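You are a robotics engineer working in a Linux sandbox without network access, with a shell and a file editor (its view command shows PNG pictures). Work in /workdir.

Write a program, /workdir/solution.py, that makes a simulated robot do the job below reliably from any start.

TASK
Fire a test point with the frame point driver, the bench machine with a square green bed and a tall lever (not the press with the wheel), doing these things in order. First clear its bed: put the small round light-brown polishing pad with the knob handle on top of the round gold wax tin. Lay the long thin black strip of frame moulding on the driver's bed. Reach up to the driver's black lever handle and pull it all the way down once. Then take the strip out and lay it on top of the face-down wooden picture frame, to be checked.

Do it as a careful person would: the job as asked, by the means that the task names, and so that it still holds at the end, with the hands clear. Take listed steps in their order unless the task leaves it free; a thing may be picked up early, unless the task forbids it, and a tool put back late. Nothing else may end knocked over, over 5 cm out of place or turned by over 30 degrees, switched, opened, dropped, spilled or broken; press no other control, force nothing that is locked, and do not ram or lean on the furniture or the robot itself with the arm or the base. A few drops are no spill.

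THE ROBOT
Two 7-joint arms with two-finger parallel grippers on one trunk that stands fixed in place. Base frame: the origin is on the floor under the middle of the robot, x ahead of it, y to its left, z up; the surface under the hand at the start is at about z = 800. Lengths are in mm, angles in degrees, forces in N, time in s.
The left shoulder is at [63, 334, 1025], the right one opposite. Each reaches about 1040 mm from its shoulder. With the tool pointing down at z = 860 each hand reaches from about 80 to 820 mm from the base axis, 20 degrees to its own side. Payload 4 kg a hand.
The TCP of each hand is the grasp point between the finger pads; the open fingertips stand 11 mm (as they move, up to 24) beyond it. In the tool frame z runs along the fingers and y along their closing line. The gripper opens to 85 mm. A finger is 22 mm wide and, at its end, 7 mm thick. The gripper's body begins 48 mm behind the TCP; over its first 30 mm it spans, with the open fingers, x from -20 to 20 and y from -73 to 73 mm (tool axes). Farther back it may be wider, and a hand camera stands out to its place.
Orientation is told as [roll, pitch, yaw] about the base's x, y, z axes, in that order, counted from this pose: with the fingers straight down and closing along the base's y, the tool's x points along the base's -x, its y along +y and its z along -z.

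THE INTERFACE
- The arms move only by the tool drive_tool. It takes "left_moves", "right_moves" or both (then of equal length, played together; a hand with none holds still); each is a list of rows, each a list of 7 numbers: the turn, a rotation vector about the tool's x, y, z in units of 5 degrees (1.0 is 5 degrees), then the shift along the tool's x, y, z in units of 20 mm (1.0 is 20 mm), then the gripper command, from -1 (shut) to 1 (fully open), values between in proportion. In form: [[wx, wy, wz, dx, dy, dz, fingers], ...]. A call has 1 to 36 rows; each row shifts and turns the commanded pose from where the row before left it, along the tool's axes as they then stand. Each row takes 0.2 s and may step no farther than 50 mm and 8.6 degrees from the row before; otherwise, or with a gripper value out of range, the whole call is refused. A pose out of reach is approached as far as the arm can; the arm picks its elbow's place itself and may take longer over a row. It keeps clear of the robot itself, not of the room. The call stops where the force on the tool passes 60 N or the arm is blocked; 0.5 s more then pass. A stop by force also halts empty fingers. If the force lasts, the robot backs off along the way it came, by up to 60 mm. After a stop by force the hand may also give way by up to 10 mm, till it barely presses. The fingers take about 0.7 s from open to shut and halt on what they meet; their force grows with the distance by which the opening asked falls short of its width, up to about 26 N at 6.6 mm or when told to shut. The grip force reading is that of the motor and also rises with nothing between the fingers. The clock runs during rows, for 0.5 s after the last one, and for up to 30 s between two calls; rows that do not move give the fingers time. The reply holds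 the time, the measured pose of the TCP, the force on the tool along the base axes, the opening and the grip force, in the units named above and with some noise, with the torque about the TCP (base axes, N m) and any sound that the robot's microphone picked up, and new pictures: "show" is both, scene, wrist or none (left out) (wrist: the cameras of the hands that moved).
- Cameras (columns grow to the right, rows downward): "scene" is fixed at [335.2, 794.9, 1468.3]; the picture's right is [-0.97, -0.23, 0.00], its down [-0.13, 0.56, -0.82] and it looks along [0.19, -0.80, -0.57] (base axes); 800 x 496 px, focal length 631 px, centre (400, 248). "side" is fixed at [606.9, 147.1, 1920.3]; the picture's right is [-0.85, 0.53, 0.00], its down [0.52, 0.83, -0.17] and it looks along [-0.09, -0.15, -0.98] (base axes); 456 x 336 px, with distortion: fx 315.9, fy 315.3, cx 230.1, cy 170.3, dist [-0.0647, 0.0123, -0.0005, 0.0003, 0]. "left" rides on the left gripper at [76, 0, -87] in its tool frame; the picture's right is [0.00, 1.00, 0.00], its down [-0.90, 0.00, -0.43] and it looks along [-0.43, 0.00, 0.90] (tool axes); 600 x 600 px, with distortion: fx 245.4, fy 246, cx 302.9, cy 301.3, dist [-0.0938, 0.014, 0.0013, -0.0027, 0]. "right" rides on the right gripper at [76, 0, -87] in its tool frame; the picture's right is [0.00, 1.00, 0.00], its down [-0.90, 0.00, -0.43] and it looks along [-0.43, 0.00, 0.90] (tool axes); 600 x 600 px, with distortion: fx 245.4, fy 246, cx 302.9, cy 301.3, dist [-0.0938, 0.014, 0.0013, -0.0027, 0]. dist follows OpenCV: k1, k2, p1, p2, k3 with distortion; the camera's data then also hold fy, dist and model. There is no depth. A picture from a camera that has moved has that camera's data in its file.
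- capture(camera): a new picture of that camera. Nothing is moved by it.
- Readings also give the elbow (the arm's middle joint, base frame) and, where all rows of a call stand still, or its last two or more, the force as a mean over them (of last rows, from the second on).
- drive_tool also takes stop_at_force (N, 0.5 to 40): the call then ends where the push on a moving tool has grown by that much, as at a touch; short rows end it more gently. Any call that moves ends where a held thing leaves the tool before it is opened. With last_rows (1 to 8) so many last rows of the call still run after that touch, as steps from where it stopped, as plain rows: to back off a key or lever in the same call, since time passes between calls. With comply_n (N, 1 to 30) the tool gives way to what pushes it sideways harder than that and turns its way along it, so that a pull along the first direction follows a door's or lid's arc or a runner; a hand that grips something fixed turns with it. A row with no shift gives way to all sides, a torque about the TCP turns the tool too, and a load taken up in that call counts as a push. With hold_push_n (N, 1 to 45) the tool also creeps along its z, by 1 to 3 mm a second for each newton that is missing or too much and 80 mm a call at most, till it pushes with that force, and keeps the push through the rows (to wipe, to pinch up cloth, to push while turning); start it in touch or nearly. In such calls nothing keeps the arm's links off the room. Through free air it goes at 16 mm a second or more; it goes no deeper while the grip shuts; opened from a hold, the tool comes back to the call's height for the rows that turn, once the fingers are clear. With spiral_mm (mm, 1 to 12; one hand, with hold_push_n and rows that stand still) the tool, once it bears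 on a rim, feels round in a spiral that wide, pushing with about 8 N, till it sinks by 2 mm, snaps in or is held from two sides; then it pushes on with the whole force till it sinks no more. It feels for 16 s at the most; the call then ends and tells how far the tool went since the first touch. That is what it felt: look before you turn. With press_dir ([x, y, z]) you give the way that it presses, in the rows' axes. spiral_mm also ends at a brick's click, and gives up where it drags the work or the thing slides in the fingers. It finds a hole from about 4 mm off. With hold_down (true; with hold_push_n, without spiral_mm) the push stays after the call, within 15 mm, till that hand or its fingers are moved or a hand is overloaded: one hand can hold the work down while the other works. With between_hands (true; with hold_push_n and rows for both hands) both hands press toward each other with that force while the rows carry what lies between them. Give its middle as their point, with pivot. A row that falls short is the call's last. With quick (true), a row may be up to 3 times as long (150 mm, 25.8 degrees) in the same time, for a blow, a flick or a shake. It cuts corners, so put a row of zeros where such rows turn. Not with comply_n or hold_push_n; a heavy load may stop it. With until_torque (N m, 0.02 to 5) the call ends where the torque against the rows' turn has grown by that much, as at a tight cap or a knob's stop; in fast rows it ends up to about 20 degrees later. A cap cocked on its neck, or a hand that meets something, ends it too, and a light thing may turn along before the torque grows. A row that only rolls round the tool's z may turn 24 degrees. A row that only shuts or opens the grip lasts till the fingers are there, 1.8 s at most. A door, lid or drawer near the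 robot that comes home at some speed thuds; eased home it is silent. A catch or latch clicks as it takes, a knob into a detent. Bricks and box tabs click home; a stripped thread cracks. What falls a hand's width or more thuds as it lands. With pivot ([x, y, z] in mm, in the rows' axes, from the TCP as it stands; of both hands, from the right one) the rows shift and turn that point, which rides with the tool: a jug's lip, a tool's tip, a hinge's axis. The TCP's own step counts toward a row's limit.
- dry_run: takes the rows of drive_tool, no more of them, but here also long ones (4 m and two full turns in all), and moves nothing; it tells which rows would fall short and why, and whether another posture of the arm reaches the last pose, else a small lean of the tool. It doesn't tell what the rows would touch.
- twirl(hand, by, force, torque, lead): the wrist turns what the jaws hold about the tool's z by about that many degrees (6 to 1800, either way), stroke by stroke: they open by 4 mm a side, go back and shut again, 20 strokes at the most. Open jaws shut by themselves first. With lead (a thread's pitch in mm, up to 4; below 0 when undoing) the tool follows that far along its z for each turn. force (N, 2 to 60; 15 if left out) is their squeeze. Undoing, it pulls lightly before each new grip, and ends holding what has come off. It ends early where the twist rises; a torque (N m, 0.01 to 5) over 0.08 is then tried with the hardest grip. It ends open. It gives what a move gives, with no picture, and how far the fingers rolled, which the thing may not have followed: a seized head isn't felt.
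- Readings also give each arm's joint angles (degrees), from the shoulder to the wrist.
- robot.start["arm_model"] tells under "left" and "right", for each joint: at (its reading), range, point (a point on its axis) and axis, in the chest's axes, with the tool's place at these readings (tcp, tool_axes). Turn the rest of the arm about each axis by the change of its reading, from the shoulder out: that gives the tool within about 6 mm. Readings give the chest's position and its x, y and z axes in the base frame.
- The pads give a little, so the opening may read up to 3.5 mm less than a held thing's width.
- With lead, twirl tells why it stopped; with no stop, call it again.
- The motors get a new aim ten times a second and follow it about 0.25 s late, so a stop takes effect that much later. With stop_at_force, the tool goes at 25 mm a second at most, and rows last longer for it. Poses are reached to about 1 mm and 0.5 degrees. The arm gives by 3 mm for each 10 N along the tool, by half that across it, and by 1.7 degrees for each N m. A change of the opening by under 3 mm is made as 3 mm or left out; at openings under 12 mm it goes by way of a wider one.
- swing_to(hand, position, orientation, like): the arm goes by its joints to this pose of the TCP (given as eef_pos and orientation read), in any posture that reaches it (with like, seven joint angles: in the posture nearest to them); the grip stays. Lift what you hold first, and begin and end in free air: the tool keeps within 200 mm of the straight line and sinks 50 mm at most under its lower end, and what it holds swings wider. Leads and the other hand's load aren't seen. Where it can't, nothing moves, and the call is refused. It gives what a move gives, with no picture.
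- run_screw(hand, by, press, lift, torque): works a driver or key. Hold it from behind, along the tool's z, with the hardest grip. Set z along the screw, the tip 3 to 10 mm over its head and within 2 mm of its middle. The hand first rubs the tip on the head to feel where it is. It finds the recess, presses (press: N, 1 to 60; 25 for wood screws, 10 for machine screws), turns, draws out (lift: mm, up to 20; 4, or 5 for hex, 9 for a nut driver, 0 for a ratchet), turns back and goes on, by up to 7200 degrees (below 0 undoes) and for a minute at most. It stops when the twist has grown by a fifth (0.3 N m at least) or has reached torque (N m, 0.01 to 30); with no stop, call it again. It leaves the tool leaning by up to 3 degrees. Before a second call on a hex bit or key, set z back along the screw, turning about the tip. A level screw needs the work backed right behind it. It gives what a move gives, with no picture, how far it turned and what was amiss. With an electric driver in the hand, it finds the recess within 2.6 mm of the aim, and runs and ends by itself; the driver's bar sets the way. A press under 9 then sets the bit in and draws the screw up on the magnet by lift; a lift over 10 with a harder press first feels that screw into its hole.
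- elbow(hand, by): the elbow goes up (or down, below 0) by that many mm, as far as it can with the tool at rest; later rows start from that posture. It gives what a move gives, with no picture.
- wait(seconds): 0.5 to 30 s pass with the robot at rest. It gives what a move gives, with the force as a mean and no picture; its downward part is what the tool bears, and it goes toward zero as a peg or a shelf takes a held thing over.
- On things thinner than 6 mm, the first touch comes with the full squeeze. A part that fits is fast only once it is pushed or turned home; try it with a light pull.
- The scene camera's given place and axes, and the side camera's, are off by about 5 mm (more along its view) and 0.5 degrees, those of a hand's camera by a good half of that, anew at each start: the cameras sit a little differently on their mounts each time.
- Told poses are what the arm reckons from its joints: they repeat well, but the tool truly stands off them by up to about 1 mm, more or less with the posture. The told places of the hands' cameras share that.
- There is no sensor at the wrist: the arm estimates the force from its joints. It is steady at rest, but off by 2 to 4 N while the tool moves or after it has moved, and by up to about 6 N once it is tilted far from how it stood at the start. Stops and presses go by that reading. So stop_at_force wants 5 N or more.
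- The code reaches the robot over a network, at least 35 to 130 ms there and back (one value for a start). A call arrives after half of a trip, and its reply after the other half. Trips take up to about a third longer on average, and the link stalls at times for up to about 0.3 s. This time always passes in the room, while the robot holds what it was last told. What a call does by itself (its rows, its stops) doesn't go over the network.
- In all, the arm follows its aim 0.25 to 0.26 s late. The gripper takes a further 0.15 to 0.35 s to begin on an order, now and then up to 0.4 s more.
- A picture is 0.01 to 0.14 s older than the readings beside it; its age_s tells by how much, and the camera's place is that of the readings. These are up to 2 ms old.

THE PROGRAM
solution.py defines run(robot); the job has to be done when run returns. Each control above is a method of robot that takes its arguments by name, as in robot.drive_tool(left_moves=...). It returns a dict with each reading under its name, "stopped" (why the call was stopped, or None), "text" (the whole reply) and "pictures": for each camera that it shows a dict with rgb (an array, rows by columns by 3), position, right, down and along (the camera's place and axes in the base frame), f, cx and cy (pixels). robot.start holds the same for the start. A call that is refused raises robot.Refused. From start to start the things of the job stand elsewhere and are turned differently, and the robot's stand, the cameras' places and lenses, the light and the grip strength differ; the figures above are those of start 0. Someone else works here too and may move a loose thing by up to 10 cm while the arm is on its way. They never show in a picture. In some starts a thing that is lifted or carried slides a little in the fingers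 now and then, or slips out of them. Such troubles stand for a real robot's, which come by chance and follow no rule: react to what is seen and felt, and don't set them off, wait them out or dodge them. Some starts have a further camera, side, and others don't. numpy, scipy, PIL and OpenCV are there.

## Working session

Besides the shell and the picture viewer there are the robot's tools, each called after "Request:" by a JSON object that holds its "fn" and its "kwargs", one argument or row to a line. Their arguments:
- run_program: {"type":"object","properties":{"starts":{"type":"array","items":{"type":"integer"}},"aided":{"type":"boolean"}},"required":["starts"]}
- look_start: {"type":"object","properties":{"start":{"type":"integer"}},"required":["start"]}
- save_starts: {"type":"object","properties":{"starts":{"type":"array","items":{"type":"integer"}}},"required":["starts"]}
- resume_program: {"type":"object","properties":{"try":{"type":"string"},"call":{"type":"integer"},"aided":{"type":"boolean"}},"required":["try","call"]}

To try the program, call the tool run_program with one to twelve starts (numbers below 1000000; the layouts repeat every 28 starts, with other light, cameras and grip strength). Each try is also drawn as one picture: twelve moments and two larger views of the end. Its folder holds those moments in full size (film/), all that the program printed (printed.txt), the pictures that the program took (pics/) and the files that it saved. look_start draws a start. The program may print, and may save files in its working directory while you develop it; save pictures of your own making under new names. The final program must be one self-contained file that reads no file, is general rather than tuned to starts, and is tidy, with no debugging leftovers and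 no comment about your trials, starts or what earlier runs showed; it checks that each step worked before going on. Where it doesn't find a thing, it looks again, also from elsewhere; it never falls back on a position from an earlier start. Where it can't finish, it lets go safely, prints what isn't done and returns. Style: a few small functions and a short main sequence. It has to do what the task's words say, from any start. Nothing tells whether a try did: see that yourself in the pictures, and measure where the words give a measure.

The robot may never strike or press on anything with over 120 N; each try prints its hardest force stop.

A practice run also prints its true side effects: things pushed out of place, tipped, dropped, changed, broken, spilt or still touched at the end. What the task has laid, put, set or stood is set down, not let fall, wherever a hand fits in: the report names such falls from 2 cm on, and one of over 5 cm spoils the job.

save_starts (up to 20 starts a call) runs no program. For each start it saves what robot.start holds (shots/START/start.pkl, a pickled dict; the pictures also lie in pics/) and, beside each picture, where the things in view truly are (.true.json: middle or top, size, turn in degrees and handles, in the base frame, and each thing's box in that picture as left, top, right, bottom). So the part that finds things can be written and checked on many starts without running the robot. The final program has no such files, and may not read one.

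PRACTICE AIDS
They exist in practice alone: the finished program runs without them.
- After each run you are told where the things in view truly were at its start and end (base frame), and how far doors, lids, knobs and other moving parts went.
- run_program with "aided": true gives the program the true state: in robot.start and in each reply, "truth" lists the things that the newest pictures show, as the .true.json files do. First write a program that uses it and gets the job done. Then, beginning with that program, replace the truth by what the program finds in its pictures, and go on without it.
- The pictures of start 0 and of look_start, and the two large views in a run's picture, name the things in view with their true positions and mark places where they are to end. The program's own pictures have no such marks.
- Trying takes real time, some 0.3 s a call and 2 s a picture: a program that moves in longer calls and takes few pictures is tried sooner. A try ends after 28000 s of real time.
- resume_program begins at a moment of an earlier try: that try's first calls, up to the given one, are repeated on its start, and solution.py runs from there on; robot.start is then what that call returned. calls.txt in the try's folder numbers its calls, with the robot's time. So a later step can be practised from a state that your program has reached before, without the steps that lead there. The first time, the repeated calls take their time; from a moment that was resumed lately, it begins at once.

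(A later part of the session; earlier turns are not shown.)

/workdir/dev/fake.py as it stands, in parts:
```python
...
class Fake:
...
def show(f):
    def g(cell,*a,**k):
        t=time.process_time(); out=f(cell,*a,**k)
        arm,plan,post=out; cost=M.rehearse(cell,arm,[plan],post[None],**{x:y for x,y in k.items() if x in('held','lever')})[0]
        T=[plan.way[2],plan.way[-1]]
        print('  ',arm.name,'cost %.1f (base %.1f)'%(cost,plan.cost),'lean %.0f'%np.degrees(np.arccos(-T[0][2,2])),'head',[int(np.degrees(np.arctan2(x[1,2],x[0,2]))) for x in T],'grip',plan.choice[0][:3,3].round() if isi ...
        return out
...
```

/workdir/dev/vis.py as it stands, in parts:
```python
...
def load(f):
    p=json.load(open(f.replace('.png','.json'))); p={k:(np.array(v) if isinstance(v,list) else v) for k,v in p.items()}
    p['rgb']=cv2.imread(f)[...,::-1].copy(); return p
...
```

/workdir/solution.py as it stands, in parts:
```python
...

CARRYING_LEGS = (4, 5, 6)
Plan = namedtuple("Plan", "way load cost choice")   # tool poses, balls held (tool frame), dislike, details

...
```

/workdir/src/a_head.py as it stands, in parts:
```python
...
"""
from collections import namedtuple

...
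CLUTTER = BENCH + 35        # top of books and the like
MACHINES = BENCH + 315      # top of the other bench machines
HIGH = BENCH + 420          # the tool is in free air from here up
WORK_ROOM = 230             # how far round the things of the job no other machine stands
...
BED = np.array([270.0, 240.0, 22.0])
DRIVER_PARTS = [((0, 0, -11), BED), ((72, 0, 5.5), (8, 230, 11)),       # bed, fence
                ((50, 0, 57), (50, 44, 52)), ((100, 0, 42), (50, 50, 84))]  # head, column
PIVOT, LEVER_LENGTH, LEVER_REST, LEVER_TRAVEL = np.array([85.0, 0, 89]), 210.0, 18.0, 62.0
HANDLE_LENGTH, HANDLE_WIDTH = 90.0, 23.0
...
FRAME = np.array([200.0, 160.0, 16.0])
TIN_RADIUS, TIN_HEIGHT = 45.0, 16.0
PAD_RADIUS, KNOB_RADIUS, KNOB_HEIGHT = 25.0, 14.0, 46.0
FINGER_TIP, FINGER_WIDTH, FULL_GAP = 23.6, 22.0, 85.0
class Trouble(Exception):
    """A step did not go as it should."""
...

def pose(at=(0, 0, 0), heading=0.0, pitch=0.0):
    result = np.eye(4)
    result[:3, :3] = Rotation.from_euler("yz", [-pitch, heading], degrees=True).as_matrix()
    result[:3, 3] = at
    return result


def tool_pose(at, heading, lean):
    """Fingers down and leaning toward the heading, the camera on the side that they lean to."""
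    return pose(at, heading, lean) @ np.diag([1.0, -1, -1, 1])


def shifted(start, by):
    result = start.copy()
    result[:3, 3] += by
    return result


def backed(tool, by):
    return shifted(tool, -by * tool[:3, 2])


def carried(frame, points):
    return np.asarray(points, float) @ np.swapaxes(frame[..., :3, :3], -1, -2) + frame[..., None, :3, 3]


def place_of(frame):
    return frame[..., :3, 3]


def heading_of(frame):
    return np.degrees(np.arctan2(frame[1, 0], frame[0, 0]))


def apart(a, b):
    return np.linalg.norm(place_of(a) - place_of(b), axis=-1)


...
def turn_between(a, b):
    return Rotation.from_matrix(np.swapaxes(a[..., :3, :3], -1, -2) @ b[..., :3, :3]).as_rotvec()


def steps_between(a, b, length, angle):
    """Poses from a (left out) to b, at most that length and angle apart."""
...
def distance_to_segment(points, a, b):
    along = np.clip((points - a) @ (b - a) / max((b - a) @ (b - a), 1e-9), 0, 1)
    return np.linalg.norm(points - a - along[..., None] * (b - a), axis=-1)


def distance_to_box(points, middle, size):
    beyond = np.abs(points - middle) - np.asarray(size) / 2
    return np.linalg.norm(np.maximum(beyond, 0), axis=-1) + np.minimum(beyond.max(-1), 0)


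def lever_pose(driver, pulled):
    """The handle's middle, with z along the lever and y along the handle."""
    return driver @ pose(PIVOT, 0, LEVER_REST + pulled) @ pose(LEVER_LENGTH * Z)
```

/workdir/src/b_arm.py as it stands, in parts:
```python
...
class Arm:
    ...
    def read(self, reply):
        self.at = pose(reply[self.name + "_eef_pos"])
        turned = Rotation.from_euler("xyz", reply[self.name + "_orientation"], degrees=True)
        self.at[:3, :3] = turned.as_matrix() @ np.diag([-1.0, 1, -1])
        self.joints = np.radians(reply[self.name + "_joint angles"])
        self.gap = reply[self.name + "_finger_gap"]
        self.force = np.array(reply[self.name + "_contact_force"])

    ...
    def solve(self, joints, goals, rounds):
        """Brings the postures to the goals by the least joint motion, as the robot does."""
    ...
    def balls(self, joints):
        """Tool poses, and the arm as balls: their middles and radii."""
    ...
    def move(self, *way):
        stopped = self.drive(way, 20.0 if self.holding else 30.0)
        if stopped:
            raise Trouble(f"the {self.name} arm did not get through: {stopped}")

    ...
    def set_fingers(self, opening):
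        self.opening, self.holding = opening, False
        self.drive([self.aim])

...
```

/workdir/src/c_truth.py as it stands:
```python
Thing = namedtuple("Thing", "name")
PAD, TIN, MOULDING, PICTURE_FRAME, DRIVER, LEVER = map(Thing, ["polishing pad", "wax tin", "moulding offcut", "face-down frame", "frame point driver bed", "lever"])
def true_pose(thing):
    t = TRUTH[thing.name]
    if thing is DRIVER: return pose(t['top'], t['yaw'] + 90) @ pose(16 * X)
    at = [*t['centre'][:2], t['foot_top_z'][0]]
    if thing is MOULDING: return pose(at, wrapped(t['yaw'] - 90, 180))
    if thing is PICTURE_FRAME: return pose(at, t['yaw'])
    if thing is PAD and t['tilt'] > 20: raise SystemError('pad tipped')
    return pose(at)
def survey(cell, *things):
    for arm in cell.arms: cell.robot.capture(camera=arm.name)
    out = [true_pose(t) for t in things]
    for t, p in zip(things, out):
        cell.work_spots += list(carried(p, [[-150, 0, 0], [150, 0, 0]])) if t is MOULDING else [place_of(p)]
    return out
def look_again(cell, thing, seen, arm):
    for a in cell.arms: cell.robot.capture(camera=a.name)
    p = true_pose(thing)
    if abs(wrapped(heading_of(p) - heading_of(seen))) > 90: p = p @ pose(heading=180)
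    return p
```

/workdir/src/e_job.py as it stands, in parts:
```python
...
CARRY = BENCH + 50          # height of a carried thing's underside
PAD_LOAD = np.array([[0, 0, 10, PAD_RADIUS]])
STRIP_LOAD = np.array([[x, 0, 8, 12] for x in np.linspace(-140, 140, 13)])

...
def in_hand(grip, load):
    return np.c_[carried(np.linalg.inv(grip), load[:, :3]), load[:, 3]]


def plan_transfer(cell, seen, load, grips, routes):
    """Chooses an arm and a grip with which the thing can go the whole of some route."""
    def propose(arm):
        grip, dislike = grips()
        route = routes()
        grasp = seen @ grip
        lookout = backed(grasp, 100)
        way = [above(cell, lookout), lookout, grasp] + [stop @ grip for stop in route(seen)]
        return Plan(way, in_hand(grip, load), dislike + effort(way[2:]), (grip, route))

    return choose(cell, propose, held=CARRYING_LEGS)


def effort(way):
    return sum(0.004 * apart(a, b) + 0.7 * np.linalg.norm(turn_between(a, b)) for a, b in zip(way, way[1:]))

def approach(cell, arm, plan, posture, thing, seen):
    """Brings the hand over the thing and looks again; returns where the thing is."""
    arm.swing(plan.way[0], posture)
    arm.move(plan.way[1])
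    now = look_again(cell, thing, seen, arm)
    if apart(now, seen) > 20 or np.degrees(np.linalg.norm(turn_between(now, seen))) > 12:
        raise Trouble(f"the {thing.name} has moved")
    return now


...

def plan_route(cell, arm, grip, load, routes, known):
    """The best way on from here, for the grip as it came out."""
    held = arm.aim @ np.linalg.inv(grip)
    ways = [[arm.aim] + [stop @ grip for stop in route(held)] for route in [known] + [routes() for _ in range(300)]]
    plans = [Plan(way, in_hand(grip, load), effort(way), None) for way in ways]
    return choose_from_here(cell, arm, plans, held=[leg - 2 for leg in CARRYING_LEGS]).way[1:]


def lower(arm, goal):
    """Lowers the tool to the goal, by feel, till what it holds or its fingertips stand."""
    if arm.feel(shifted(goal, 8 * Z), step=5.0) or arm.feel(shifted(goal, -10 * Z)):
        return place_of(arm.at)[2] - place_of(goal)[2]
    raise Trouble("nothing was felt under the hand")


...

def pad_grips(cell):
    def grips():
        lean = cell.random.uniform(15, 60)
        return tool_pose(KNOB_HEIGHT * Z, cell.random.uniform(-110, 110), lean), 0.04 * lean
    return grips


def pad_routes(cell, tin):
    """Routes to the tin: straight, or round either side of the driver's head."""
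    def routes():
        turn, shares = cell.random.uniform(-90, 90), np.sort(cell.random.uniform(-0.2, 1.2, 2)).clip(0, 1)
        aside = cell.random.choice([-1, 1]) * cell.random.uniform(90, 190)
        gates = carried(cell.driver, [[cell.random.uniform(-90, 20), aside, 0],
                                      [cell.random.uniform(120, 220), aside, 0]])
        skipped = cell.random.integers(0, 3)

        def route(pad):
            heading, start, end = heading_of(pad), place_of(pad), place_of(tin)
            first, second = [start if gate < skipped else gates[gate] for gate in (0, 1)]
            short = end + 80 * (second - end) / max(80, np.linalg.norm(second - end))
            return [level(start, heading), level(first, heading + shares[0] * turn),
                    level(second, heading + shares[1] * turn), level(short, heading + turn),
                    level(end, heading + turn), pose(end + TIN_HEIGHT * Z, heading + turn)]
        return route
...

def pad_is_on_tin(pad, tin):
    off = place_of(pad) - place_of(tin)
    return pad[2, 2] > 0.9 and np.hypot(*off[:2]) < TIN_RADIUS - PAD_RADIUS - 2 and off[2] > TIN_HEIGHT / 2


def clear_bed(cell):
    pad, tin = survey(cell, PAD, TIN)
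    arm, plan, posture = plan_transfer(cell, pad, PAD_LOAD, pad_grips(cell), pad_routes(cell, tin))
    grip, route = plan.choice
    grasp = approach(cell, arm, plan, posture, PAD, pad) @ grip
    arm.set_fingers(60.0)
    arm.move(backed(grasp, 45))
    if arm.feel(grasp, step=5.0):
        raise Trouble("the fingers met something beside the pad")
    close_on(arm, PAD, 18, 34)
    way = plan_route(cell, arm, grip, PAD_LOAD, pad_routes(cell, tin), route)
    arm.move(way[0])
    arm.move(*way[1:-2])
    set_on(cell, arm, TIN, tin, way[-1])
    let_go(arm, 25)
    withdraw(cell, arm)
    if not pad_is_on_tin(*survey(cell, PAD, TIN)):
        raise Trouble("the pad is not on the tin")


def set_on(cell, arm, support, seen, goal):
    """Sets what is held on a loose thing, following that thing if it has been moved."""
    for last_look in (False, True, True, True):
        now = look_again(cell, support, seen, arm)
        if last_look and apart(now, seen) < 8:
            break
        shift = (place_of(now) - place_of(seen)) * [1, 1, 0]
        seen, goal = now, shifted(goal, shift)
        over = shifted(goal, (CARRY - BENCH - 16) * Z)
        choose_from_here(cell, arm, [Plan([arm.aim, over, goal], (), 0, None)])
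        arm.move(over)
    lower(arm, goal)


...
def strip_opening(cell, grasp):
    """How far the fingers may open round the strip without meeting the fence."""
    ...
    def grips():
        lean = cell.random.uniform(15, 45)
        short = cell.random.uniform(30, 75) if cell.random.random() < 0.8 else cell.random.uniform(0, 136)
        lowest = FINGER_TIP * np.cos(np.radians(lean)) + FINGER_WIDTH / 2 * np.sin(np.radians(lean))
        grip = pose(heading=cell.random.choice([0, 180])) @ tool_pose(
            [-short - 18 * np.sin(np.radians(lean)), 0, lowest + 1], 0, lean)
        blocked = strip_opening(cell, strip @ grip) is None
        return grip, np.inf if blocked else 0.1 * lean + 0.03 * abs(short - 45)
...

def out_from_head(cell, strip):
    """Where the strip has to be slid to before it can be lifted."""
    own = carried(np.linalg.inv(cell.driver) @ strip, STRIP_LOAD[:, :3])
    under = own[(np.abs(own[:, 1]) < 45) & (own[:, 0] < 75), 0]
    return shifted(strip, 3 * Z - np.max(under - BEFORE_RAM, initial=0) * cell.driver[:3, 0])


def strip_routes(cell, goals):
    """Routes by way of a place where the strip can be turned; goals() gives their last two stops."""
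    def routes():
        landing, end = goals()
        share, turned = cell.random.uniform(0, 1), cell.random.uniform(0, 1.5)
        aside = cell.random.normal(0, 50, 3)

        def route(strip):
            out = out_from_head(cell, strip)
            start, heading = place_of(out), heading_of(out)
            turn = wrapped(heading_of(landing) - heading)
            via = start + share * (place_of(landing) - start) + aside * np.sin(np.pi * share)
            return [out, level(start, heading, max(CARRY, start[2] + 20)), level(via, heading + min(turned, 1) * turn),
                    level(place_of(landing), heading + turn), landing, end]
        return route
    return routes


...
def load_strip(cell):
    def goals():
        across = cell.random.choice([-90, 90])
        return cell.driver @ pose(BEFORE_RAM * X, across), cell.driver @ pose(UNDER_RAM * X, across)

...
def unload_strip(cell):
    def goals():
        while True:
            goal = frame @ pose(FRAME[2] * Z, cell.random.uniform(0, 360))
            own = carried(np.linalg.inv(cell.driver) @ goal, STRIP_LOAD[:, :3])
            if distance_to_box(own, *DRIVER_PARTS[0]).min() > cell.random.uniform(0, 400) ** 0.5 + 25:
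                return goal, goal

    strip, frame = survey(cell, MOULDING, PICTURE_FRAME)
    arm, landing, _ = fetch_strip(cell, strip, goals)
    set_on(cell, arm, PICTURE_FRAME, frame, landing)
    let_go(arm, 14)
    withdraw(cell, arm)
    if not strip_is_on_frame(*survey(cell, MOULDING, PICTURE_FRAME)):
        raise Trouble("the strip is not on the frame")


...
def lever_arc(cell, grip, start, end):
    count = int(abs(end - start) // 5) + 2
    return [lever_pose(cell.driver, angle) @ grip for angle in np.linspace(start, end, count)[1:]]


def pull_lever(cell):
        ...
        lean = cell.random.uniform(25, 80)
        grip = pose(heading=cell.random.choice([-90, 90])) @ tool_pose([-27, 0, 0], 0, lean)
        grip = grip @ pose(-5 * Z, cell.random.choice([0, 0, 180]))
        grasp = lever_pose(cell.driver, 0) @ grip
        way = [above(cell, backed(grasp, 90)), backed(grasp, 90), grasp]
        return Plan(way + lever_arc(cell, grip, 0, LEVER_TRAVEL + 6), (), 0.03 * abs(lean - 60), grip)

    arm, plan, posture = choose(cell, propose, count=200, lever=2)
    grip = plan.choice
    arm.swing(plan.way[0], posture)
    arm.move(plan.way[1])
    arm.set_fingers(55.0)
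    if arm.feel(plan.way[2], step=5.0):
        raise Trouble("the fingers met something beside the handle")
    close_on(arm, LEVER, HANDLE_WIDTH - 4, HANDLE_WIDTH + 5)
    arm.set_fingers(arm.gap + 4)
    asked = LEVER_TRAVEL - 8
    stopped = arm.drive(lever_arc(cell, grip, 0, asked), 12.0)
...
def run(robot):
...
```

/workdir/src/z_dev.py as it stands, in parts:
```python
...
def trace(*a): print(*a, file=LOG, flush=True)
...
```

```bash
cd /workdir/src; cat > d_plan.py <<'EOF'

# ---------------------------------------------------------------- planning

Plan = namedtuple("Plan", "way load cost choice")   # tool poses, balls held (tool frame), dislike, details
UNFIT = 1000.0                                      # the cost of a leg that can't be driven


class Dice:
    """A row of numbers from 0 to 1 that stands for all the free choices of a plan."""

    def __init__(self, genes):
        self.genes = iter(genes)

    def between(self, low, high):
        return low + next(self.genes) * (high - low)

    def pick(self, *options):
        return options[int(self.between(0, len(options) - 1e-9))]


def clearance(cell, arm, joints, load=None, lever=True):
    """The tool poses of many postures, and how clear of everything they are (1: amply, 0: touching)."""
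    tool, middles, radii = arm.balls(joints)
    to_driver = np.linalg.inv(cell.driver)
    own = carried(to_driver, middles)
    gaps = [distance_to_box(own, *part) - radii for part in DRIVER_PARTS[2:]]
    if lever:
        handle = lever_pose(np.eye(4), 0)
        ends = carried(handle, [-HANDLE_LENGTH / 2 * Y, HANDLE_LENGTH / 2 * Y])
        gaps.append(distance_to_segment(own, PIVOT, place_of(handle)) - 7 - radii)
        gaps.append(distance_to_segment(own, *ends) - HANDLE_WIDTH / 2 - radii)
    gaps.append(3 * (middles[..., 2] - CLUTTER - radii)[:, :-2])
    from_work = np.min([distance_to_segment(own[..., :2], np.zeros(2), spot[:2])
                        for spot in carried(to_driver, cell.work_spots)], 0)
    gaps.append(np.max([WORK_ROOM - from_work, middles[..., 2] - MACHINES, -WORK_ROOM - own[..., 0]], 0) - radii)
    gaps.append(np.linalg.norm(middles[..., :2], axis=-1) - 70 - radii)
    other = cell.other(arm)
    _, others, other_radii = other.balls(other.joints[None])
    gaps += [np.linalg.norm(middles - middle, axis=-1) - radius - radii - 20
             for middle, radius in list(zip(others[0], other_radii))[::2]]
    if load is not None:
        held = carried(to_driver, carried(tool, load[..., :3]))
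        margins = zip((3, 3, 1, 1), DRIVER_PARTS)
        gaps += [weight * (distance_to_box(held, *part) - load[..., 3]) for weight, part in margins]
    return tool, np.min([gap.min(1) for gap in gaps], 0) / 40


def rehearse(cell, arm, plans, joints, held=(), lever=np.inf):
    """What each plan costs when begun in its posture.

    held: the legs of the way on which the load has to stay clear of the driver, too.
    lever: the leg from which on the lever is no obstacle, but the thing to be taken.
    """
    ways, loads = np.array([plan.way for plan in plans]), np.array([plan.load for plan in plans])
    cost = np.array([plan.cost for plan in plans], float)
    allowed = np.minimum(0, clearance(cell, arm, joints)[1] - 0.1)
    for leg in range(1, ways.shape[1]):
        worst = np.zeros(len(plans))
        for goals in steps_between(ways[:, leg - 1], ways[:, leg], 35.0, 10.0):
            before, joints = joints, arm.solve(joints, goals, 2)
            tool, clear = clearance(cell, arm, joints, loads if leg in held else None, leg < lever)
            spare = np.degrees(np.minimum(joints - arm.limits[:, 0], arm.limits[:, 1] - joints).min(1))
            spare = np.minimum(spare, np.degrees(joints[:, 3]) - 15)
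            short = apart(tool, goals)
            bad = (clear < allowed) | (spare < 1) | (short > 3) | (np.abs(joints - before).max(1) > 0.5)
            dislike = 10 * np.maximum(0, 1 - clear) ** 2 + 5 * np.maximum(0, 1 - spare / 15) ** 2
            worst = np.maximum(worst, dislike + bad * (UNFIT + short))
        cost += worst
    return cost


def search(cell, propose, judge, generations):
    """Breeds plans for the lowest cost; returns that cost and its plan."""
    genes = cell.random.random((300, 32))
    for spread in np.geomspace(0.3, 0.06, generations):
        plans = [propose(Dice(row)) for row in genes]
        cost = judge(plans)
        best = np.argsort(cost)[:24]
        children = genes[cell.random.choice(best, 120)]
        children += cell.random.normal(0, spread, children.shape) * (cell.random.random(children.shape) < 0.4)
        genes = np.vstack([genes[best], children.clip(0, 1)])
    return cost[best[0]], plans[best[0]]


def choose(cell, propose, **conditions):
    """The best plan that begins in free air: its arm, itself and its first posture."""
    def best_for(arm):
        def with_seed(dice):
            return arm.rest + [dice.between(-by, by) for by in (1.2, 0.4, 1.2, 0.4, 1.4, 0.5, 1.4)], propose(dice)

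        def postures_of(options):
            seeds, plans = zip(*options)
            return plans, arm.solve(np.array(seeds), np.array([plan.way[0] for plan in plans]), 15)

        def judge(options):
            plans, postures = postures_of(options)
            swing = np.min([clearance(cell, arm, arm.joints + part * (postures - arm.joints))[1]
                            for part in (0.25, 0.5, 0.75, 1.0)], 0)
            return (rehearse(cell, arm, plans, postures, **conditions) + UNFIT * (swing < 0.6)
                    + 10 * np.maximum(0, 1.5 - swing) + 0.2 * np.linalg.norm(postures - arm.rest, axis=1))

        cost, option = search(cell, with_seed, judge, 10)
        (plan,), (posture,) = postures_of([option])
        return cost, arm, plan, posture

    cost, *best = min(map(best_for, cell.arms), key=lambda found: found[0])
    if cost >= UNFIT:
        raise Trouble("no clear way was found")
    return best


def choose_from_here(cell, arm, propose, generations=4, **conditions):
    """The best way that begins where the arm stands."""
    def judge(plans):
        return rehearse(cell, arm, plans, np.tile(arm.joints, (len(plans), 1)), **conditions)

    cost, plan = search(cell, propose, judge, generations)
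    if cost >= UNFIT:
        raise Trouble("no clear way was found")
    return plan.way[1:]


def effort(way):
    return sum(0.004 * apart(a, b) + 0.7 * np.linalg.norm(turn_between(a, b)) for a, b in zip(way, way[1:]))


def above(tool, dice):
    """A pose in free air from which the tool may come down to this one."""
    x, y, _ = place_of(tool)
    return shifted(tool, [dice.between(280, max(x, 300) + 40), y + dice.between(-160, 160), HIGH] - place_of(tool))


def withdraw(cell, arm):
    """Takes an empty hand up into free air and back to its home."""
    def propose(dice):
        clear = shifted(backed(arm.aim, dice.between(0, 140)), dice.between(0, 100) * Z)
        top = above(clear, dice)
        top = dice.pick(top, tool_pose(place_of(top), dice.between(-60, 60), dice.between(20, 50)))
        return Plan([arm.aim, clear, top], (), effort([arm.aim, clear, top]), None)

    if place_of(arm.at)[2] < HIGH - 20:
        arm.move(*choose_from_here(cell, arm, propose))
    if apart(arm.at, arm.home) > 5 or arm.opening < FULL_GAP:
        arm.set_fingers(FULL_GAP)
        arm.swing(arm.home, arm.rest)
EOF
python3 - <<'EOF'
import re
p='/workdir/src/a_head.py'; s=open(p).read()
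old=s[s.index('def pose(at'):s.index('def tool_pose')]
new='''def pose(at=(0, 0, 0), heading=0.0, pitch=0.0):
    """Turned to the heading, with its x raised by the pitch."""
    c, s = math.cos(math.radians(heading)), math.sin(math.radians(heading))
    level, up = math.cos(math.radians(pitch)), math.sin(math.radians(pitch))
    return np.array([[c * level, -s, -c * up, at[0]], [s * level, c, -s * up, at[1]],
                     [up, 0, level, at[2]], [0, 0, 0, 1.0]])


'''
s=s.replace(old,new).replace('from collections import namedtuple','import math\nfrom collections import namedtuple')
open(p,'w').write(s)
p='/workdir/src/e_job.py'; s=open(p).read()
def rep(a,b,new):
    global s
    s=s[:s.index(a)]+new+s[s.index(b):]
s=s.replace('PAD_LOAD = np.array([[0, 0, 10, PAD_RADIUS]])','CARRYING_LEGS = (4, 5, 6)\nPAD_LOAD = np.array([[0, 0, PAD_RADIUS, PAD_RADIUS]])')
s=s.replace('[[x, 0, 8, 12] for x','[[x, 0, 12, 12] for x')
rep('def plan_transfer','def approach','''def plan_transfer(cell, seen, load, grips, routes):
    """Chooses an arm and a grip with which the thing can go the whole of some route."""
    def propose(dice):
        grip, dislike = grips(dice)
        grasp, route = seen @ grip, routes(dice)
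        lookout = backed(grasp, 100)
        way = [above(lookout, dice), lookout, grasp] + [stop @ grip for stop in route(seen)]
        way.append(backed(way[-1], 60))
        return Plan(way, in_hand(grip, load), dislike + effort(way), (grip, route))

    return choose(cell, propose, held=CARRYING_LEGS)


''')
rep('def plan_route','def lower','''def plan_route(cell, arm, grip, load, routes, known):
    """The best way on from here, for the grip as it came out."""
    def propose(dice):
        route = dice.pick(known, routes(dice), routes(dice))
        way = [arm.aim] + [stop @ grip for stop in route(arm.aim @ np.linalg.inv(grip))]
        return Plan(way, in_hand(grip, load), effort(way), None)

    return choose_from_here(cell, arm, propose, held=[leg - 2 for leg in CARRYING_LEGS])


''')
rep('def pad_grips','def pad_is_on_tin','''def pad_grips(dice):
    lean = dice.between(10, 60)
    return tool_pose(KNOB_HEIGHT * Z, dice.between(-110, 110), lean), 0.04 * lean


def pad_routes(cell, tin):
    """Routes to the tin, round either side of the driver's head."""
    def routes(dice):
        turns = [dice.between(-90, 90) for _ in range(3)]
        aside = dice.pick(-1, 1) * dice.between(70, 220)
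        gates = carried(cell.driver, [[dice.between(-90, 40), aside, 0], [dice.between(110, 240), aside, 0]])
        skipped = dice.pick(0, 1, 2)

        def route(pad):
            heading, start, end = heading_of(pad), place_of(pad), place_of(tin)
            first, second = [start if gate < skipped else gates[gate] for gate in (0, 1)]
            short = end + 80 * (second - end) / max(80, np.linalg.norm(second - end))
            return [level(start, heading), level(first, heading + turns[0]), level(second, heading + turns[1]),
                    level(short, heading + turns[2]), level(end, heading + turns[2]),
                    pose(end + TIN_HEIGHT * Z, heading + turns[2])]
        return route
    return routes


''')
s=s.replace('pad_grips(cell),','pad_grips,')
s=s.replace("        choose_from_here(cell, arm, [Plan([arm.aim, over, goal], (), 0, None)])\n","        choose_from_here(cell, arm, lambda dice: Plan([arm.aim, over, goal], (), 0, None), 1)\n")
rep('    def grips():\n        lean = cell.random.uniform(15, 45)','def out_from_head','''    def grips(dice):
        lean, short = dice.between(15, 45), dice.between(0, 136)
        lowest = FINGER_TIP * np.cos(np.radians(lean)) + FINGER_WIDTH / 2 * np.sin(np.radians(lean))
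        grip = pose(heading=dice.pick(0, 180)) @ tool_pose(
            [-short - 18 * np.sin(np.radians(lean)), 0, lowest + 1], 0, lean)
        blocked = strip_opening(cell, strip @ grip) is None
        return grip, UNFIT * blocked + 0.1 * lean + 0.002 * (short - 35) ** 2
    return grips


''')
s=s.replace('''    def routes():
        landing, end = goals()
        share, turned = cell.random.uniform(0, 1), cell.random.uniform(0, 1.5)
        aside = cell.random.normal(0, 50, 3)
''','''    def routes(dice):
        landing, end = goals(dice)
        share, turned = dice.between(0, 1), dice.between(0, 1.5)
        aside = np.array([dice.between(-120, 120), dice.between(-120, 120), 0])
''').replace('goals() gives','goals gives')
s=s.replace('''    def goals():
        across = cell.random.choice([-90, 90])''','''    def goals(dice):
        across = dice.pick(-90, 90)''')
rep('    def goals():\n        while True','    strip, frame = survey','''    def goals(dice):
        laid = [frame @ pose(FRAME[2] * Z, heading) for heading in dice.between(0, 360) + np.arange(0, 180, 10)]
        ends = carried(np.linalg.inv(cell.driver) @ laid, STRIP_LOAD[:, :3])
        goal = laid[np.argmax(np.minimum(distance_to_box(ends, *DRIVER_PARTS[0]).min(1), 45))]
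        return goal, goal

''')
rep('    def propose(arm):\n        lean = cell.random.uniform(25, 80)','    grip = plan.choice\n    arm.swing','''    def propose(dice):
        lean = dice.between(25, 80)
        grip = pose(heading=dice.pick(-90, 90)) @ tool_pose([-27, 0, 0], 0, lean) @ pose(-5 * Z, dice.pick(0, 180))
        grasp = lever_pose(cell.driver, 0) @ grip
        way = [above(backed(grasp, 90), dice), backed(grasp, 90), grasp]
        return Plan(way + lever_arc(cell, grip, 0, LEVER_TRAVEL + 6), (), 0.03 * abs(lean - 60), grip)

    arm, plan, posture = choose(cell, propose, lever=2)
''')
s=s.replace("route = dice.pick(known, routes(dice), routes(dice))","route = routes(dice) if dice.between(0, 1) < 0.9 else known")
open(p,'w').write(s)
EOF
cd ../dev; export OMP_NUM_THREADS=1; (python3 fake.py 0 15 > /tmp/a.txt 2>&1 &  python3 fake.py 8 27 > /tmp/b.txt 2>&1; wait); cat /tmp/a.txt /tmp/b.txt | cut -c1-170
```

```text
start 0 [519.0, -120.0, 822.0]
   left cost 35.9 (base 7.7) lean 55 head [-110, -20] grip [ 0.  0. 46.] q0 [ 32  20  27  76 -63  99 101] 8.6s
   left cost 12.2 (base 10.5) lean 29 head [0, -90] grip [-79.   0.  27.] q0 [51  0 61 82 -4 70 11] 9.1s
   left cost 10.0 (base 0.5) lean 76 head [-85, -75] grip  q0 [ 15  14  31 103 -79  96 -43] 4.3s
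   left cost 11.3 (base 9.1) lean 31 head [-90, -124] grip [76. -0. 27.] q0 [  1  19   2  58 -32 100  84] 9.8s
Done.
start 15 [569.0, -320.0, 822.0]
   right cost 14.8 (base 7.6) lean 51 head [-80, -29] grip [ 0.  0. 46.] q0 [  34    8   15   87   48   94 -100] 8.9s
   right cost 12.3 (base 10.3) lean 30 head [0, -90] grip [-76.   0.  27.] q0 [ 19  20 -33  60  34  81 -48] 9.7s
   left cost 17.2 (base 0.6) lean 80 head [-86, -80] grip  q0 [ -1  24 -28  94 -83  56 -46] 4.8s
   left cost 24.9 (base 13.7) lean 30 head [-89, -125] grip [-103.    0.   27.] q0 [ 41  28  31  46 -43  97  65] 9.8s
Done.
start 8 [419.0, -220.0, 822.0]
clear_bed: no clear way was found
clear_bed: no clear way was found
clear_bed: no clear way was found
clear_bed: no clear way was found
clear_bed: no clear way was found
clear_bed: no clear way was found
clear_bed: no clear way was found
clear_bed: no clear way was found
Not done: clear bed, load strip, pull lever, unload strip
start 27 [469.0, -320.0, 822.0]
   right cost 15.1 (base 6.9) lean 33 head [-78, -19] grip [ 0.  0. 46.] q0 [  57   -4   30   87   34  104 -100] 8.3s
   right cost 12.8 (base 10.9) lean 29 head [0, -90] grip [-82.   0.  27.] q0 [ 55  25   2  49  21  87 -50] 8.8s
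   left cost 8.6 (base 0.6) lean 80 head [-86, -80] grip  q0 [ 16  18   7 100 -89  75 -44] 4.3s
   left cost 16.8 (base 9.4) lean 29 head [-90, -130] grip [79. -0. 27.] q0 [ 57  19  44  62 -41  93  68] 9.3s
Done.
```

```bash
cd /workdir/dev; cat > diag.py <<'EOF'
import sys,numpy as np, fake
M=fake.M
i=fake.src.index('def clearance'); j=fake.src.index('def rehearse')
exec(fake.src[i:j].replace('def clearance','def terms').replace('return tool, np.min([gap.min(1) for gap in gaps], 0) / 40','return tool, gaps'),M.__dict__)
def explain(cell,arm,plan,q,held=(),lever=np.inf):
    q=q[None]; W=np.array([plan.way]); L=np.array([plan.load])
    for leg in range(1,W.shape[1]):
        w=(1e9,); sp=(1e9,)
        for g in M.steps_between(W[:,leg-1],W[:,leg],35,10):
            q=arm.solve(q,g,2); t,gaps=M.terms(cell,arm,q,L if leg in held else None,leg<lever)
            names=['head','col']+(['rod','handle'] if leg<lever else [])+['clutter','room','trunk']+['other']*10+['Lbed','Lfence','Lhead','Lcol']
            w=min(w,min((round(float(x.min())),n,int(x.argmin())) for n,x in zip(names,gaps)))
            s=np.degrees(np.minimum(q-arm.limits[:,0],arm.limits[:,1]-q))[0]; s[3]=min(s[3],np.degrees(q[0,3])-15); sp=min(sp,(round(s.min()),int(s.argmin())+1))
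        print('      leg',leg,W[0,leg,:3,3].round(),w,sp,'short %.0f'%M.apart(t,g)[0])
real=M.search
def choose(cell,propose,**k):
    got=[]
    def search(*a): got.append(real(*a)); return got[-1]
    M.search=search
    try: out=orig(cell,propose,**k)
    finally:
        M.search=real
        for arm,(c,(seed,plan)) in zip(cell.arms,got):
            print('    ',arm.name,round(c,1),'head',[int(np.degrees(np.arctan2(x[1,2],x[0,2]))) for x in plan.way[2::3]],'lean %.0f'%np.degrees(np.arccos(-plan.way[2][2,2]))); explain(cell,arm,plan,arm.solve(seed[None],plan.way[0][None],15)[0],**k)
        sys.exit()
orig=M.choose; M.choose=choose
M.run(fake.Fake(int(sys.argv[1])))
EOF
export OMP_NUM_THREADS=1; (python3 diag.py 8 > /tmp/a.txt 2>&1 &  python3 diag.py 0 > /tmp/b.txt 2>&1; wait); cat /tmp/a.txt /tmp/b.txt | cut -c1-170
```

```text
     left 1089.5 head [-97, -25, -24] lean 52
      leg 1 [ 370. -172.  930.] (2, 'handle', 17) (36, 4) short 0
      leg 2 [ 360. -250.  868.] (22, 'room', 1) (38, 4) short 0
      leg 3 [ 360. -250.  896.] (32, 'head', 17) (44, 4) short 0
      leg 4 [369. -85. 896.] (35, 'trunk', 3) (7, 4) short 0
      leg 5 [663. -85. 896.] (23, 'room', 0) (11, 4) short 0
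      leg 6 [ 690. -132.  896.] (13, 'room', 0) (32, 5) short 0
      leg 7 [ 730. -200.  896.] (-9, 'room', 1) (35, 5) short 0
      leg 8 [ 730. -200.  862.] (-10, 'room', 1) (35, 5) short 0
      leg 9 [ 687. -180.  899.] (-7, 'room', 1) (35, 5) short 0
     right 1052.4 head [-75, -109, -71] lean 27
      leg 1 [ 348. -206.  957.] (34, 'handle', 17) (10, 6) short 0
      leg 2 [ 360. -250.  868.] (26, 'room', 0) (22, 4) short 0
      leg 3 [ 360. -250.  896.] (35, 'room', 0) (24, 4) short 0
      leg 4 [ 360. -250.  896.] (36, 'room', 0) (23, 4) short 0
      leg 5 [612. -79. 896.] (-17, 'room', 0) (5, 4) short 1
      leg 6 [ 675. -143.  896.] (2, 'room', 0) (13, 4) short 0
      leg 7 [ 730. -200.  896.] (5, 'room', 0) (23, 4) short 0
      leg 8 [ 730. -200.  862.] (14, 'room', 0) (26, 4) short 0
      leg 9 [ 722. -174.  916.] (11, 'room', 0) (20, 4) short 0
   left cost 35.9 (base 7.7) lean 55 head [-110, -20] grip [ 0.  0. 46.] q0 [ 32  20  27  76 -63  99 101] 8.8s
     left 37.4 head [-110, -49, -20] lean 55
      leg 1 [488. -73. 925.] (24, 'room', 1) (20, 6) short 0
      leg 2 [ 460. -150.  868.] (11, 'head', 17) (39, 6) short 0
      leg 3 [ 460. -150.  896.] (23, 'head', 17) (43, 6) short 0
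      leg 4 [ 460. -150.  896.] (28, 'head', 17) (35, 4) short 0
      leg 5 [685.  87. 896.] (13, 'Lhead', 0) (34, 4) short 0
      leg 6 [781. -37. 896.] (29, 'room', 1) (35, 5) short 0
      leg 7 [ 830. -100.  896.] (10, 'handle', 8) (38, 5) short 0
      leg 8 [ 830. -100.  862.] (13, 'room', 1) (41, 5) short 0
      leg 9 [784. -83. 896.] (17, 'handle', 8) (39, 5) short 0
     right 1249.0 head [-73, -68, -26] lean 31
      leg 1 [ 445. -101.  954.] (-38, 'trunk', 3) (4, 6) short 0
      leg 2 [ 460. -150.  868.] (-6, 'trunk', 2) (12, 6) short 0
      leg 3 [ 460. -150.  896.] (1, 'room', 5) (16, 6) short 0
      leg 4 [ 460. -150.  896.] (0, 'room', 5) (16, 6) short 0
      leg 5 [ 460. -150.  896.] (-5, 'trunk', 2) (19, 6) short 0
      leg 6 [ 751. -111.  896.] (-37, 'Lcol', 0) (21, 6) short 0
      leg 7 [ 830. -100.  896.] (-26, 'handle', 6) (15, 4) short 0
      leg 8 [ 830. -100.  862.] (-25, 'handle', 6) (18, 4) short 0
      leg 9 [802. -86. 913.] (-19, 'handle', 6) (21, 4) short 0
```

```bash
cd /workdir/src; python3 - <<'EOF'
p='/workdir/src/d_plan.py'; s=open(p).read()
s=s.replace("""    gaps.append(np.max([WORK_ROOM - from_work, middles[..., 2] - MACHINES, -WORK_ROOM - own[..., 0]], 0) - radii)
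""","""    from_machines = np.max([WORK_ROOM - from_work, middles[..., 2] - MACHINES, -BED[0] / 2 - own[..., 0]], 0)
    gaps.append((from_machines - radii)[:, 3:])
""")
open(p,'w').write(s)
EOF
cd ../dev; export OMP_NUM_THREADS=1; (python3 diag.py 8 > /tmp/a.txt 2>&1 &  python3 diag.py 16 > /tmp/b.txt 2>&1; wait); cat /tmp/a.txt /tmp/b.txt | cut -c1-170
```

```text
   right cost 5.3 (base 5.2) lean 19 head [-52, -55] grip [ 0.  0. 46.] q0 [ 12  -6 -19  83  16 100 -81] 9.0s
     left 6.4 head [-71, -78, -65] lean 36
      leg 1 [ 341. -195.  949.] (63, 'room', 13) (41, 4) short 0
      leg 2 [ 360. -250.  868.] (45, 'head', 17) (42, 4) short 0
      leg 3 [ 360. -250.  896.] (55, 'head', 17) (48, 4) short 0
      leg 4 [369. -77. 896.] (60, 'head', 17) (23, 4) short 0
      leg 5 [547. -77. 896.] (70, 'room', 5) (27, 4) short 0
      leg 6 [ 664. -156.  896.] (57, 'col', 16) (46, 4) short 0
      leg 7 [ 730. -200.  896.] (64, 'room', 6) (14, 4) short 0
      leg 8 [ 730. -200.  862.] (63, 'room', 6) (17, 4) short 0
      leg 9 [ 716. -168.  911.] (59, 'room', 7) (22, 4) short 0
     right 5.5 head [-52, -64, -55] lean 19
      leg 1 [ 340. -224.  963.] (48, 'handle', 15) (22, 6) short 0
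      leg 2 [ 360. -250.  868.] (49, 'room', 5) (14, 4) short 0
      leg 3 [ 360. -250.  896.] (55, 'handle', 14) (17, 4) short 0
      leg 4 [ 390. -100.  896.] (40, 'handle', 14) (21, 4) short 0
      leg 5 [ 640. -100.  896.] (37, 'handle', 14) (39, 6) short 0
      leg 6 [ 677. -141.  896.] (70, 'col', 16) (41, 6) short 0
      leg 7 [ 730. -200.  896.] (63, 'room', 5) (34, 4) short 0
      leg 8 [ 730. -200.  862.] (52, 'handle', 4) (37, 4) short 0
      leg 9 [ 719. -184.  919.] (67, 'handle', 4) (33, 4) short 0
   right cost 5.7 (base 5.7) lean 20 head [17, 18] grip [ 0.  0. 46.] q0 [  5 -23  -8  94  -4  89   2] 8.7s
     left 6.0 head [-59, -42, -20] lean 28
      leg 1 [ 386. -109.  956.] (45, 'room', 13) (39, 4) short 0
      leg 2 [ 410. -150.  868.] (48, 'room', 5) (40, 4) short 0
      leg 3 [ 410. -150.  896.] (53, 'room', 4) (43, 4) short 0
      leg 4 [496.  40. 896.] (42, 'rod', 15) (33, 4) short 0
      leg 5 [595.  40. 896.] (93, 'handle', 15) (38, 4) short 0
      leg 6 [716. -52. 896.] (41, 'col', 16) (47, 4) short 0
      leg 7 [ 780. -100.  896.] (55, 'handle', 8) (16, 4) short 0
      leg 8 [ 780. -100.  862.] (46, 'handle', 7) (20, 4) short 0
      leg 9 [753. -90. 915.] (52, 'handle', 7) (24, 4) short 0
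     right 5.8 head [17, 4, 18] lean 20
      leg 1 [ 378. -160.  962.] (50, 'handle', 15) (20, 4) short 0
      leg 2 [ 410. -150.  868.] (44, 'room', 4) (15, 4) short 0
      leg 3 [ 410. -150.  896.] (46, 'rod', 15) (17, 4) short 0
      leg 4 [447.  29. 896.] (38, 'rod', 15) (21, 4) short 0
      leg 5 [725.  29. 896.] (42, 'handle', 6) (29, 4) short 0
      leg 6 [749. -27. 896.] (46, 'handle', 6) (32, 4) short 0
      leg 7 [ 780. -100.  896.] (55, 'handle', 6) (32, 4) short 0
      leg 8 [ 780. -100.  862.] (48, 'handle', 6) (35, 4) short 0
      leg 9 [ 761. -106.  919.] (62, 'handle', 6) (37, 4) short 0
```

```bash
cd /workdir/src; cat > build.sh <<'EOF'
#!/bin/bash
# build.sh truth|dev|final
cd /workdir/src
case $1 in
 truth) cat a_head.py b_arm.py c_truth.py d_plan.py e_job.py z_dev.py > ../solution.py;;
 dev) cat a_head.py b_arm.py c_see.py d_plan.py e_job.py z_dev.py > ../solution.py;;
 final) cat a_head.py b_arm.py c_see.py d_plan.py e_job.py | grep -v '^ *trace(' > ../solution.py;;
esac
python3 -c "import ast;ast.parse(open('/workdir/solution.py').read())"
EOF
chmod +x build.sh; ./build.sh truth
```

```text
(no output)
```

Request:
{"fn": "run_program", "kwargs": {
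  "starts": [1,15],
  "aided": true
}}

```text
start 1: the program ran to its end; ended at 263 s after 134 calls; force stops 0; side effects: none; picture: runs/009_start1/film.png
truly, at the start (base frame, mm): polishing pad middle [460.0, -200.0, 847.0], turned 90.0 degrees; wax tin middle [830.0, -150.0, 808.0], turned 90.0 degrees; moulding offcut middle [648.0, 261.0, 808.0], turned 90.0 degrees; frame point driver bed top [519.0, -170.0, 822.0], turned -90.0 degrees; frame point driver lever middle [575.0, -170.0, 1050.0], turned to -0.0 degrees (shut 0.0, open 62.0); face-down frame middle [450.0, 100.0, 808.0], turned -88.0 degrees
truly, at the end (base frame, mm): polishing pad middle [830.0, -148.0, 838.0], turned 127.0 degrees; wax tin middle [830.0, -150.0, 808.0], turned 90.0 degrees; moulding offcut middle [451.0, 102.0, 824.0], turned -35.0 degrees; frame point driver bed top [519.0, -170.0, 822.0], turned -90.0 degrees; frame point driver lever middle [575.0, -170.0, 1050.0], turned to -0.0 degrees (shut 0.0, open 62.0); face-down frame middle [450.0, 100.0, 808.0], turned -88.0 degrees; book press wheel middle [510.0, -556.0, 1024.0], turned to 0.0 degrees (shut 0.0, open 1800.0)
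truly, parts that move: frame point driver lever turns from 0 (shut) to 62 (open) degrees: -0 at the start, -0 to 61.5 on the way, -0 at the end; book press wheel turns from 0 (shut) to 1800 (open) degrees: 0 at the start, 0 to 0 on the way, 0 at the end; frame point driver ram slides from 0 (shut) to 30 (open) mm: -0 at the start, -0 to 14.3 on the way, -0 at the end; book press platen slides from 0 (shut) to 60 (open) mm: -0 at the start, -0 to -0 on the way, -0 at the end; bag sealer power switch turns from -7 (shut) to 7 (open) degrees: -7 at the start, -7 to -7 on the way, -7 at the end; bag sealer arm turns from 0 (shut) to 28 (open) degrees: -0 at the start, -0 to -0 on the way, -0 at the end
clear_bed: nothing was felt under the hand
Done.

start 15: the program ran to its end; ended at 224 s after 110 calls; force stops 0; side effects: none; picture: runs/009_start15/film.png
truly, at the start (base frame, mm): polishing pad middle [510.0, -350.0, 847.0], turned 90.0 degrees; wax tin middle [880.0, -300.0, 808.0], turned 90.0 degrees; moulding offcut middle [698.0, 111.0, 808.0], turned 90.0 degrees; frame point driver bed top [569.0, -320.0, 822.0], turned -90.0 degrees; frame point driver lever middle [625.0, -320.0, 1050.0], turned to -0.0 degrees (shut 0.0, open 62.0); face-down frame middle [500.0, -50.0, 808.0], turned -88.0 degrees; bag sealer arm middle [574.0, 488.0, 959.0], turned to -0.0 degrees (shut 0.0, open 28.0); bag sealer power switch middle [500.0, 442.0, 870.0], turned to -7.0 degrees (shut -7.0, open 7.0); warped book middle [520.0, 230.0, 815.0], turned -90.0 degrees; bag sealer middle [580.0, 530.0, 847.0], turned -90.0 degrees
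truly, at the end (base frame, mm): polishing pad middle [879.0, -301.0, 838.0], turned 124.0 degrees; wax tin middle [880.0, -300.0, 808.0], turned 90.0 degrees; moulding offcut middle [501.0, -50.0, 824.0], turned -36.0 degrees; frame point driver bed top [569.0, -320.0, 822.0], turned -90.0 degrees; frame point driver lever middle [625.0, -320.0, 1050.0], turned to -0.0 degrees (shut 0.0, open 62.0); face-down frame middle [500.0, -50.0, 808.0], turned -88.0 degrees
truly, parts that move: frame point driver lever turns from 0 (shut) to 62 (open) degrees: -0 at the start, -0 to 60.1 on the way, -0 at the end; bag sealer arm turns from 0 (shut) to 28 (open) degrees: -0 at the start, -0 to -0 on the way, -0 at the end; bag sealer power switch turns from -7 (shut) to 7 (open) degrees: -7 at the start, -7 to -7 on the way, -7 at the end; book press wheel turns from 0 (shut) to 1800 (open) degrees: 0 at the start, 0 to 0 on the way, 0 at the end; frame point driver ram slides from 0 (shut) to 30 (open) mm: -0 at the start, -0 to 14.3 on the way, -0 at the end; book press platen slides from 0 (shut) to 60 (open) mm: -0 at the start, -0 to -0 on the way, -0 at the end
Done.
```

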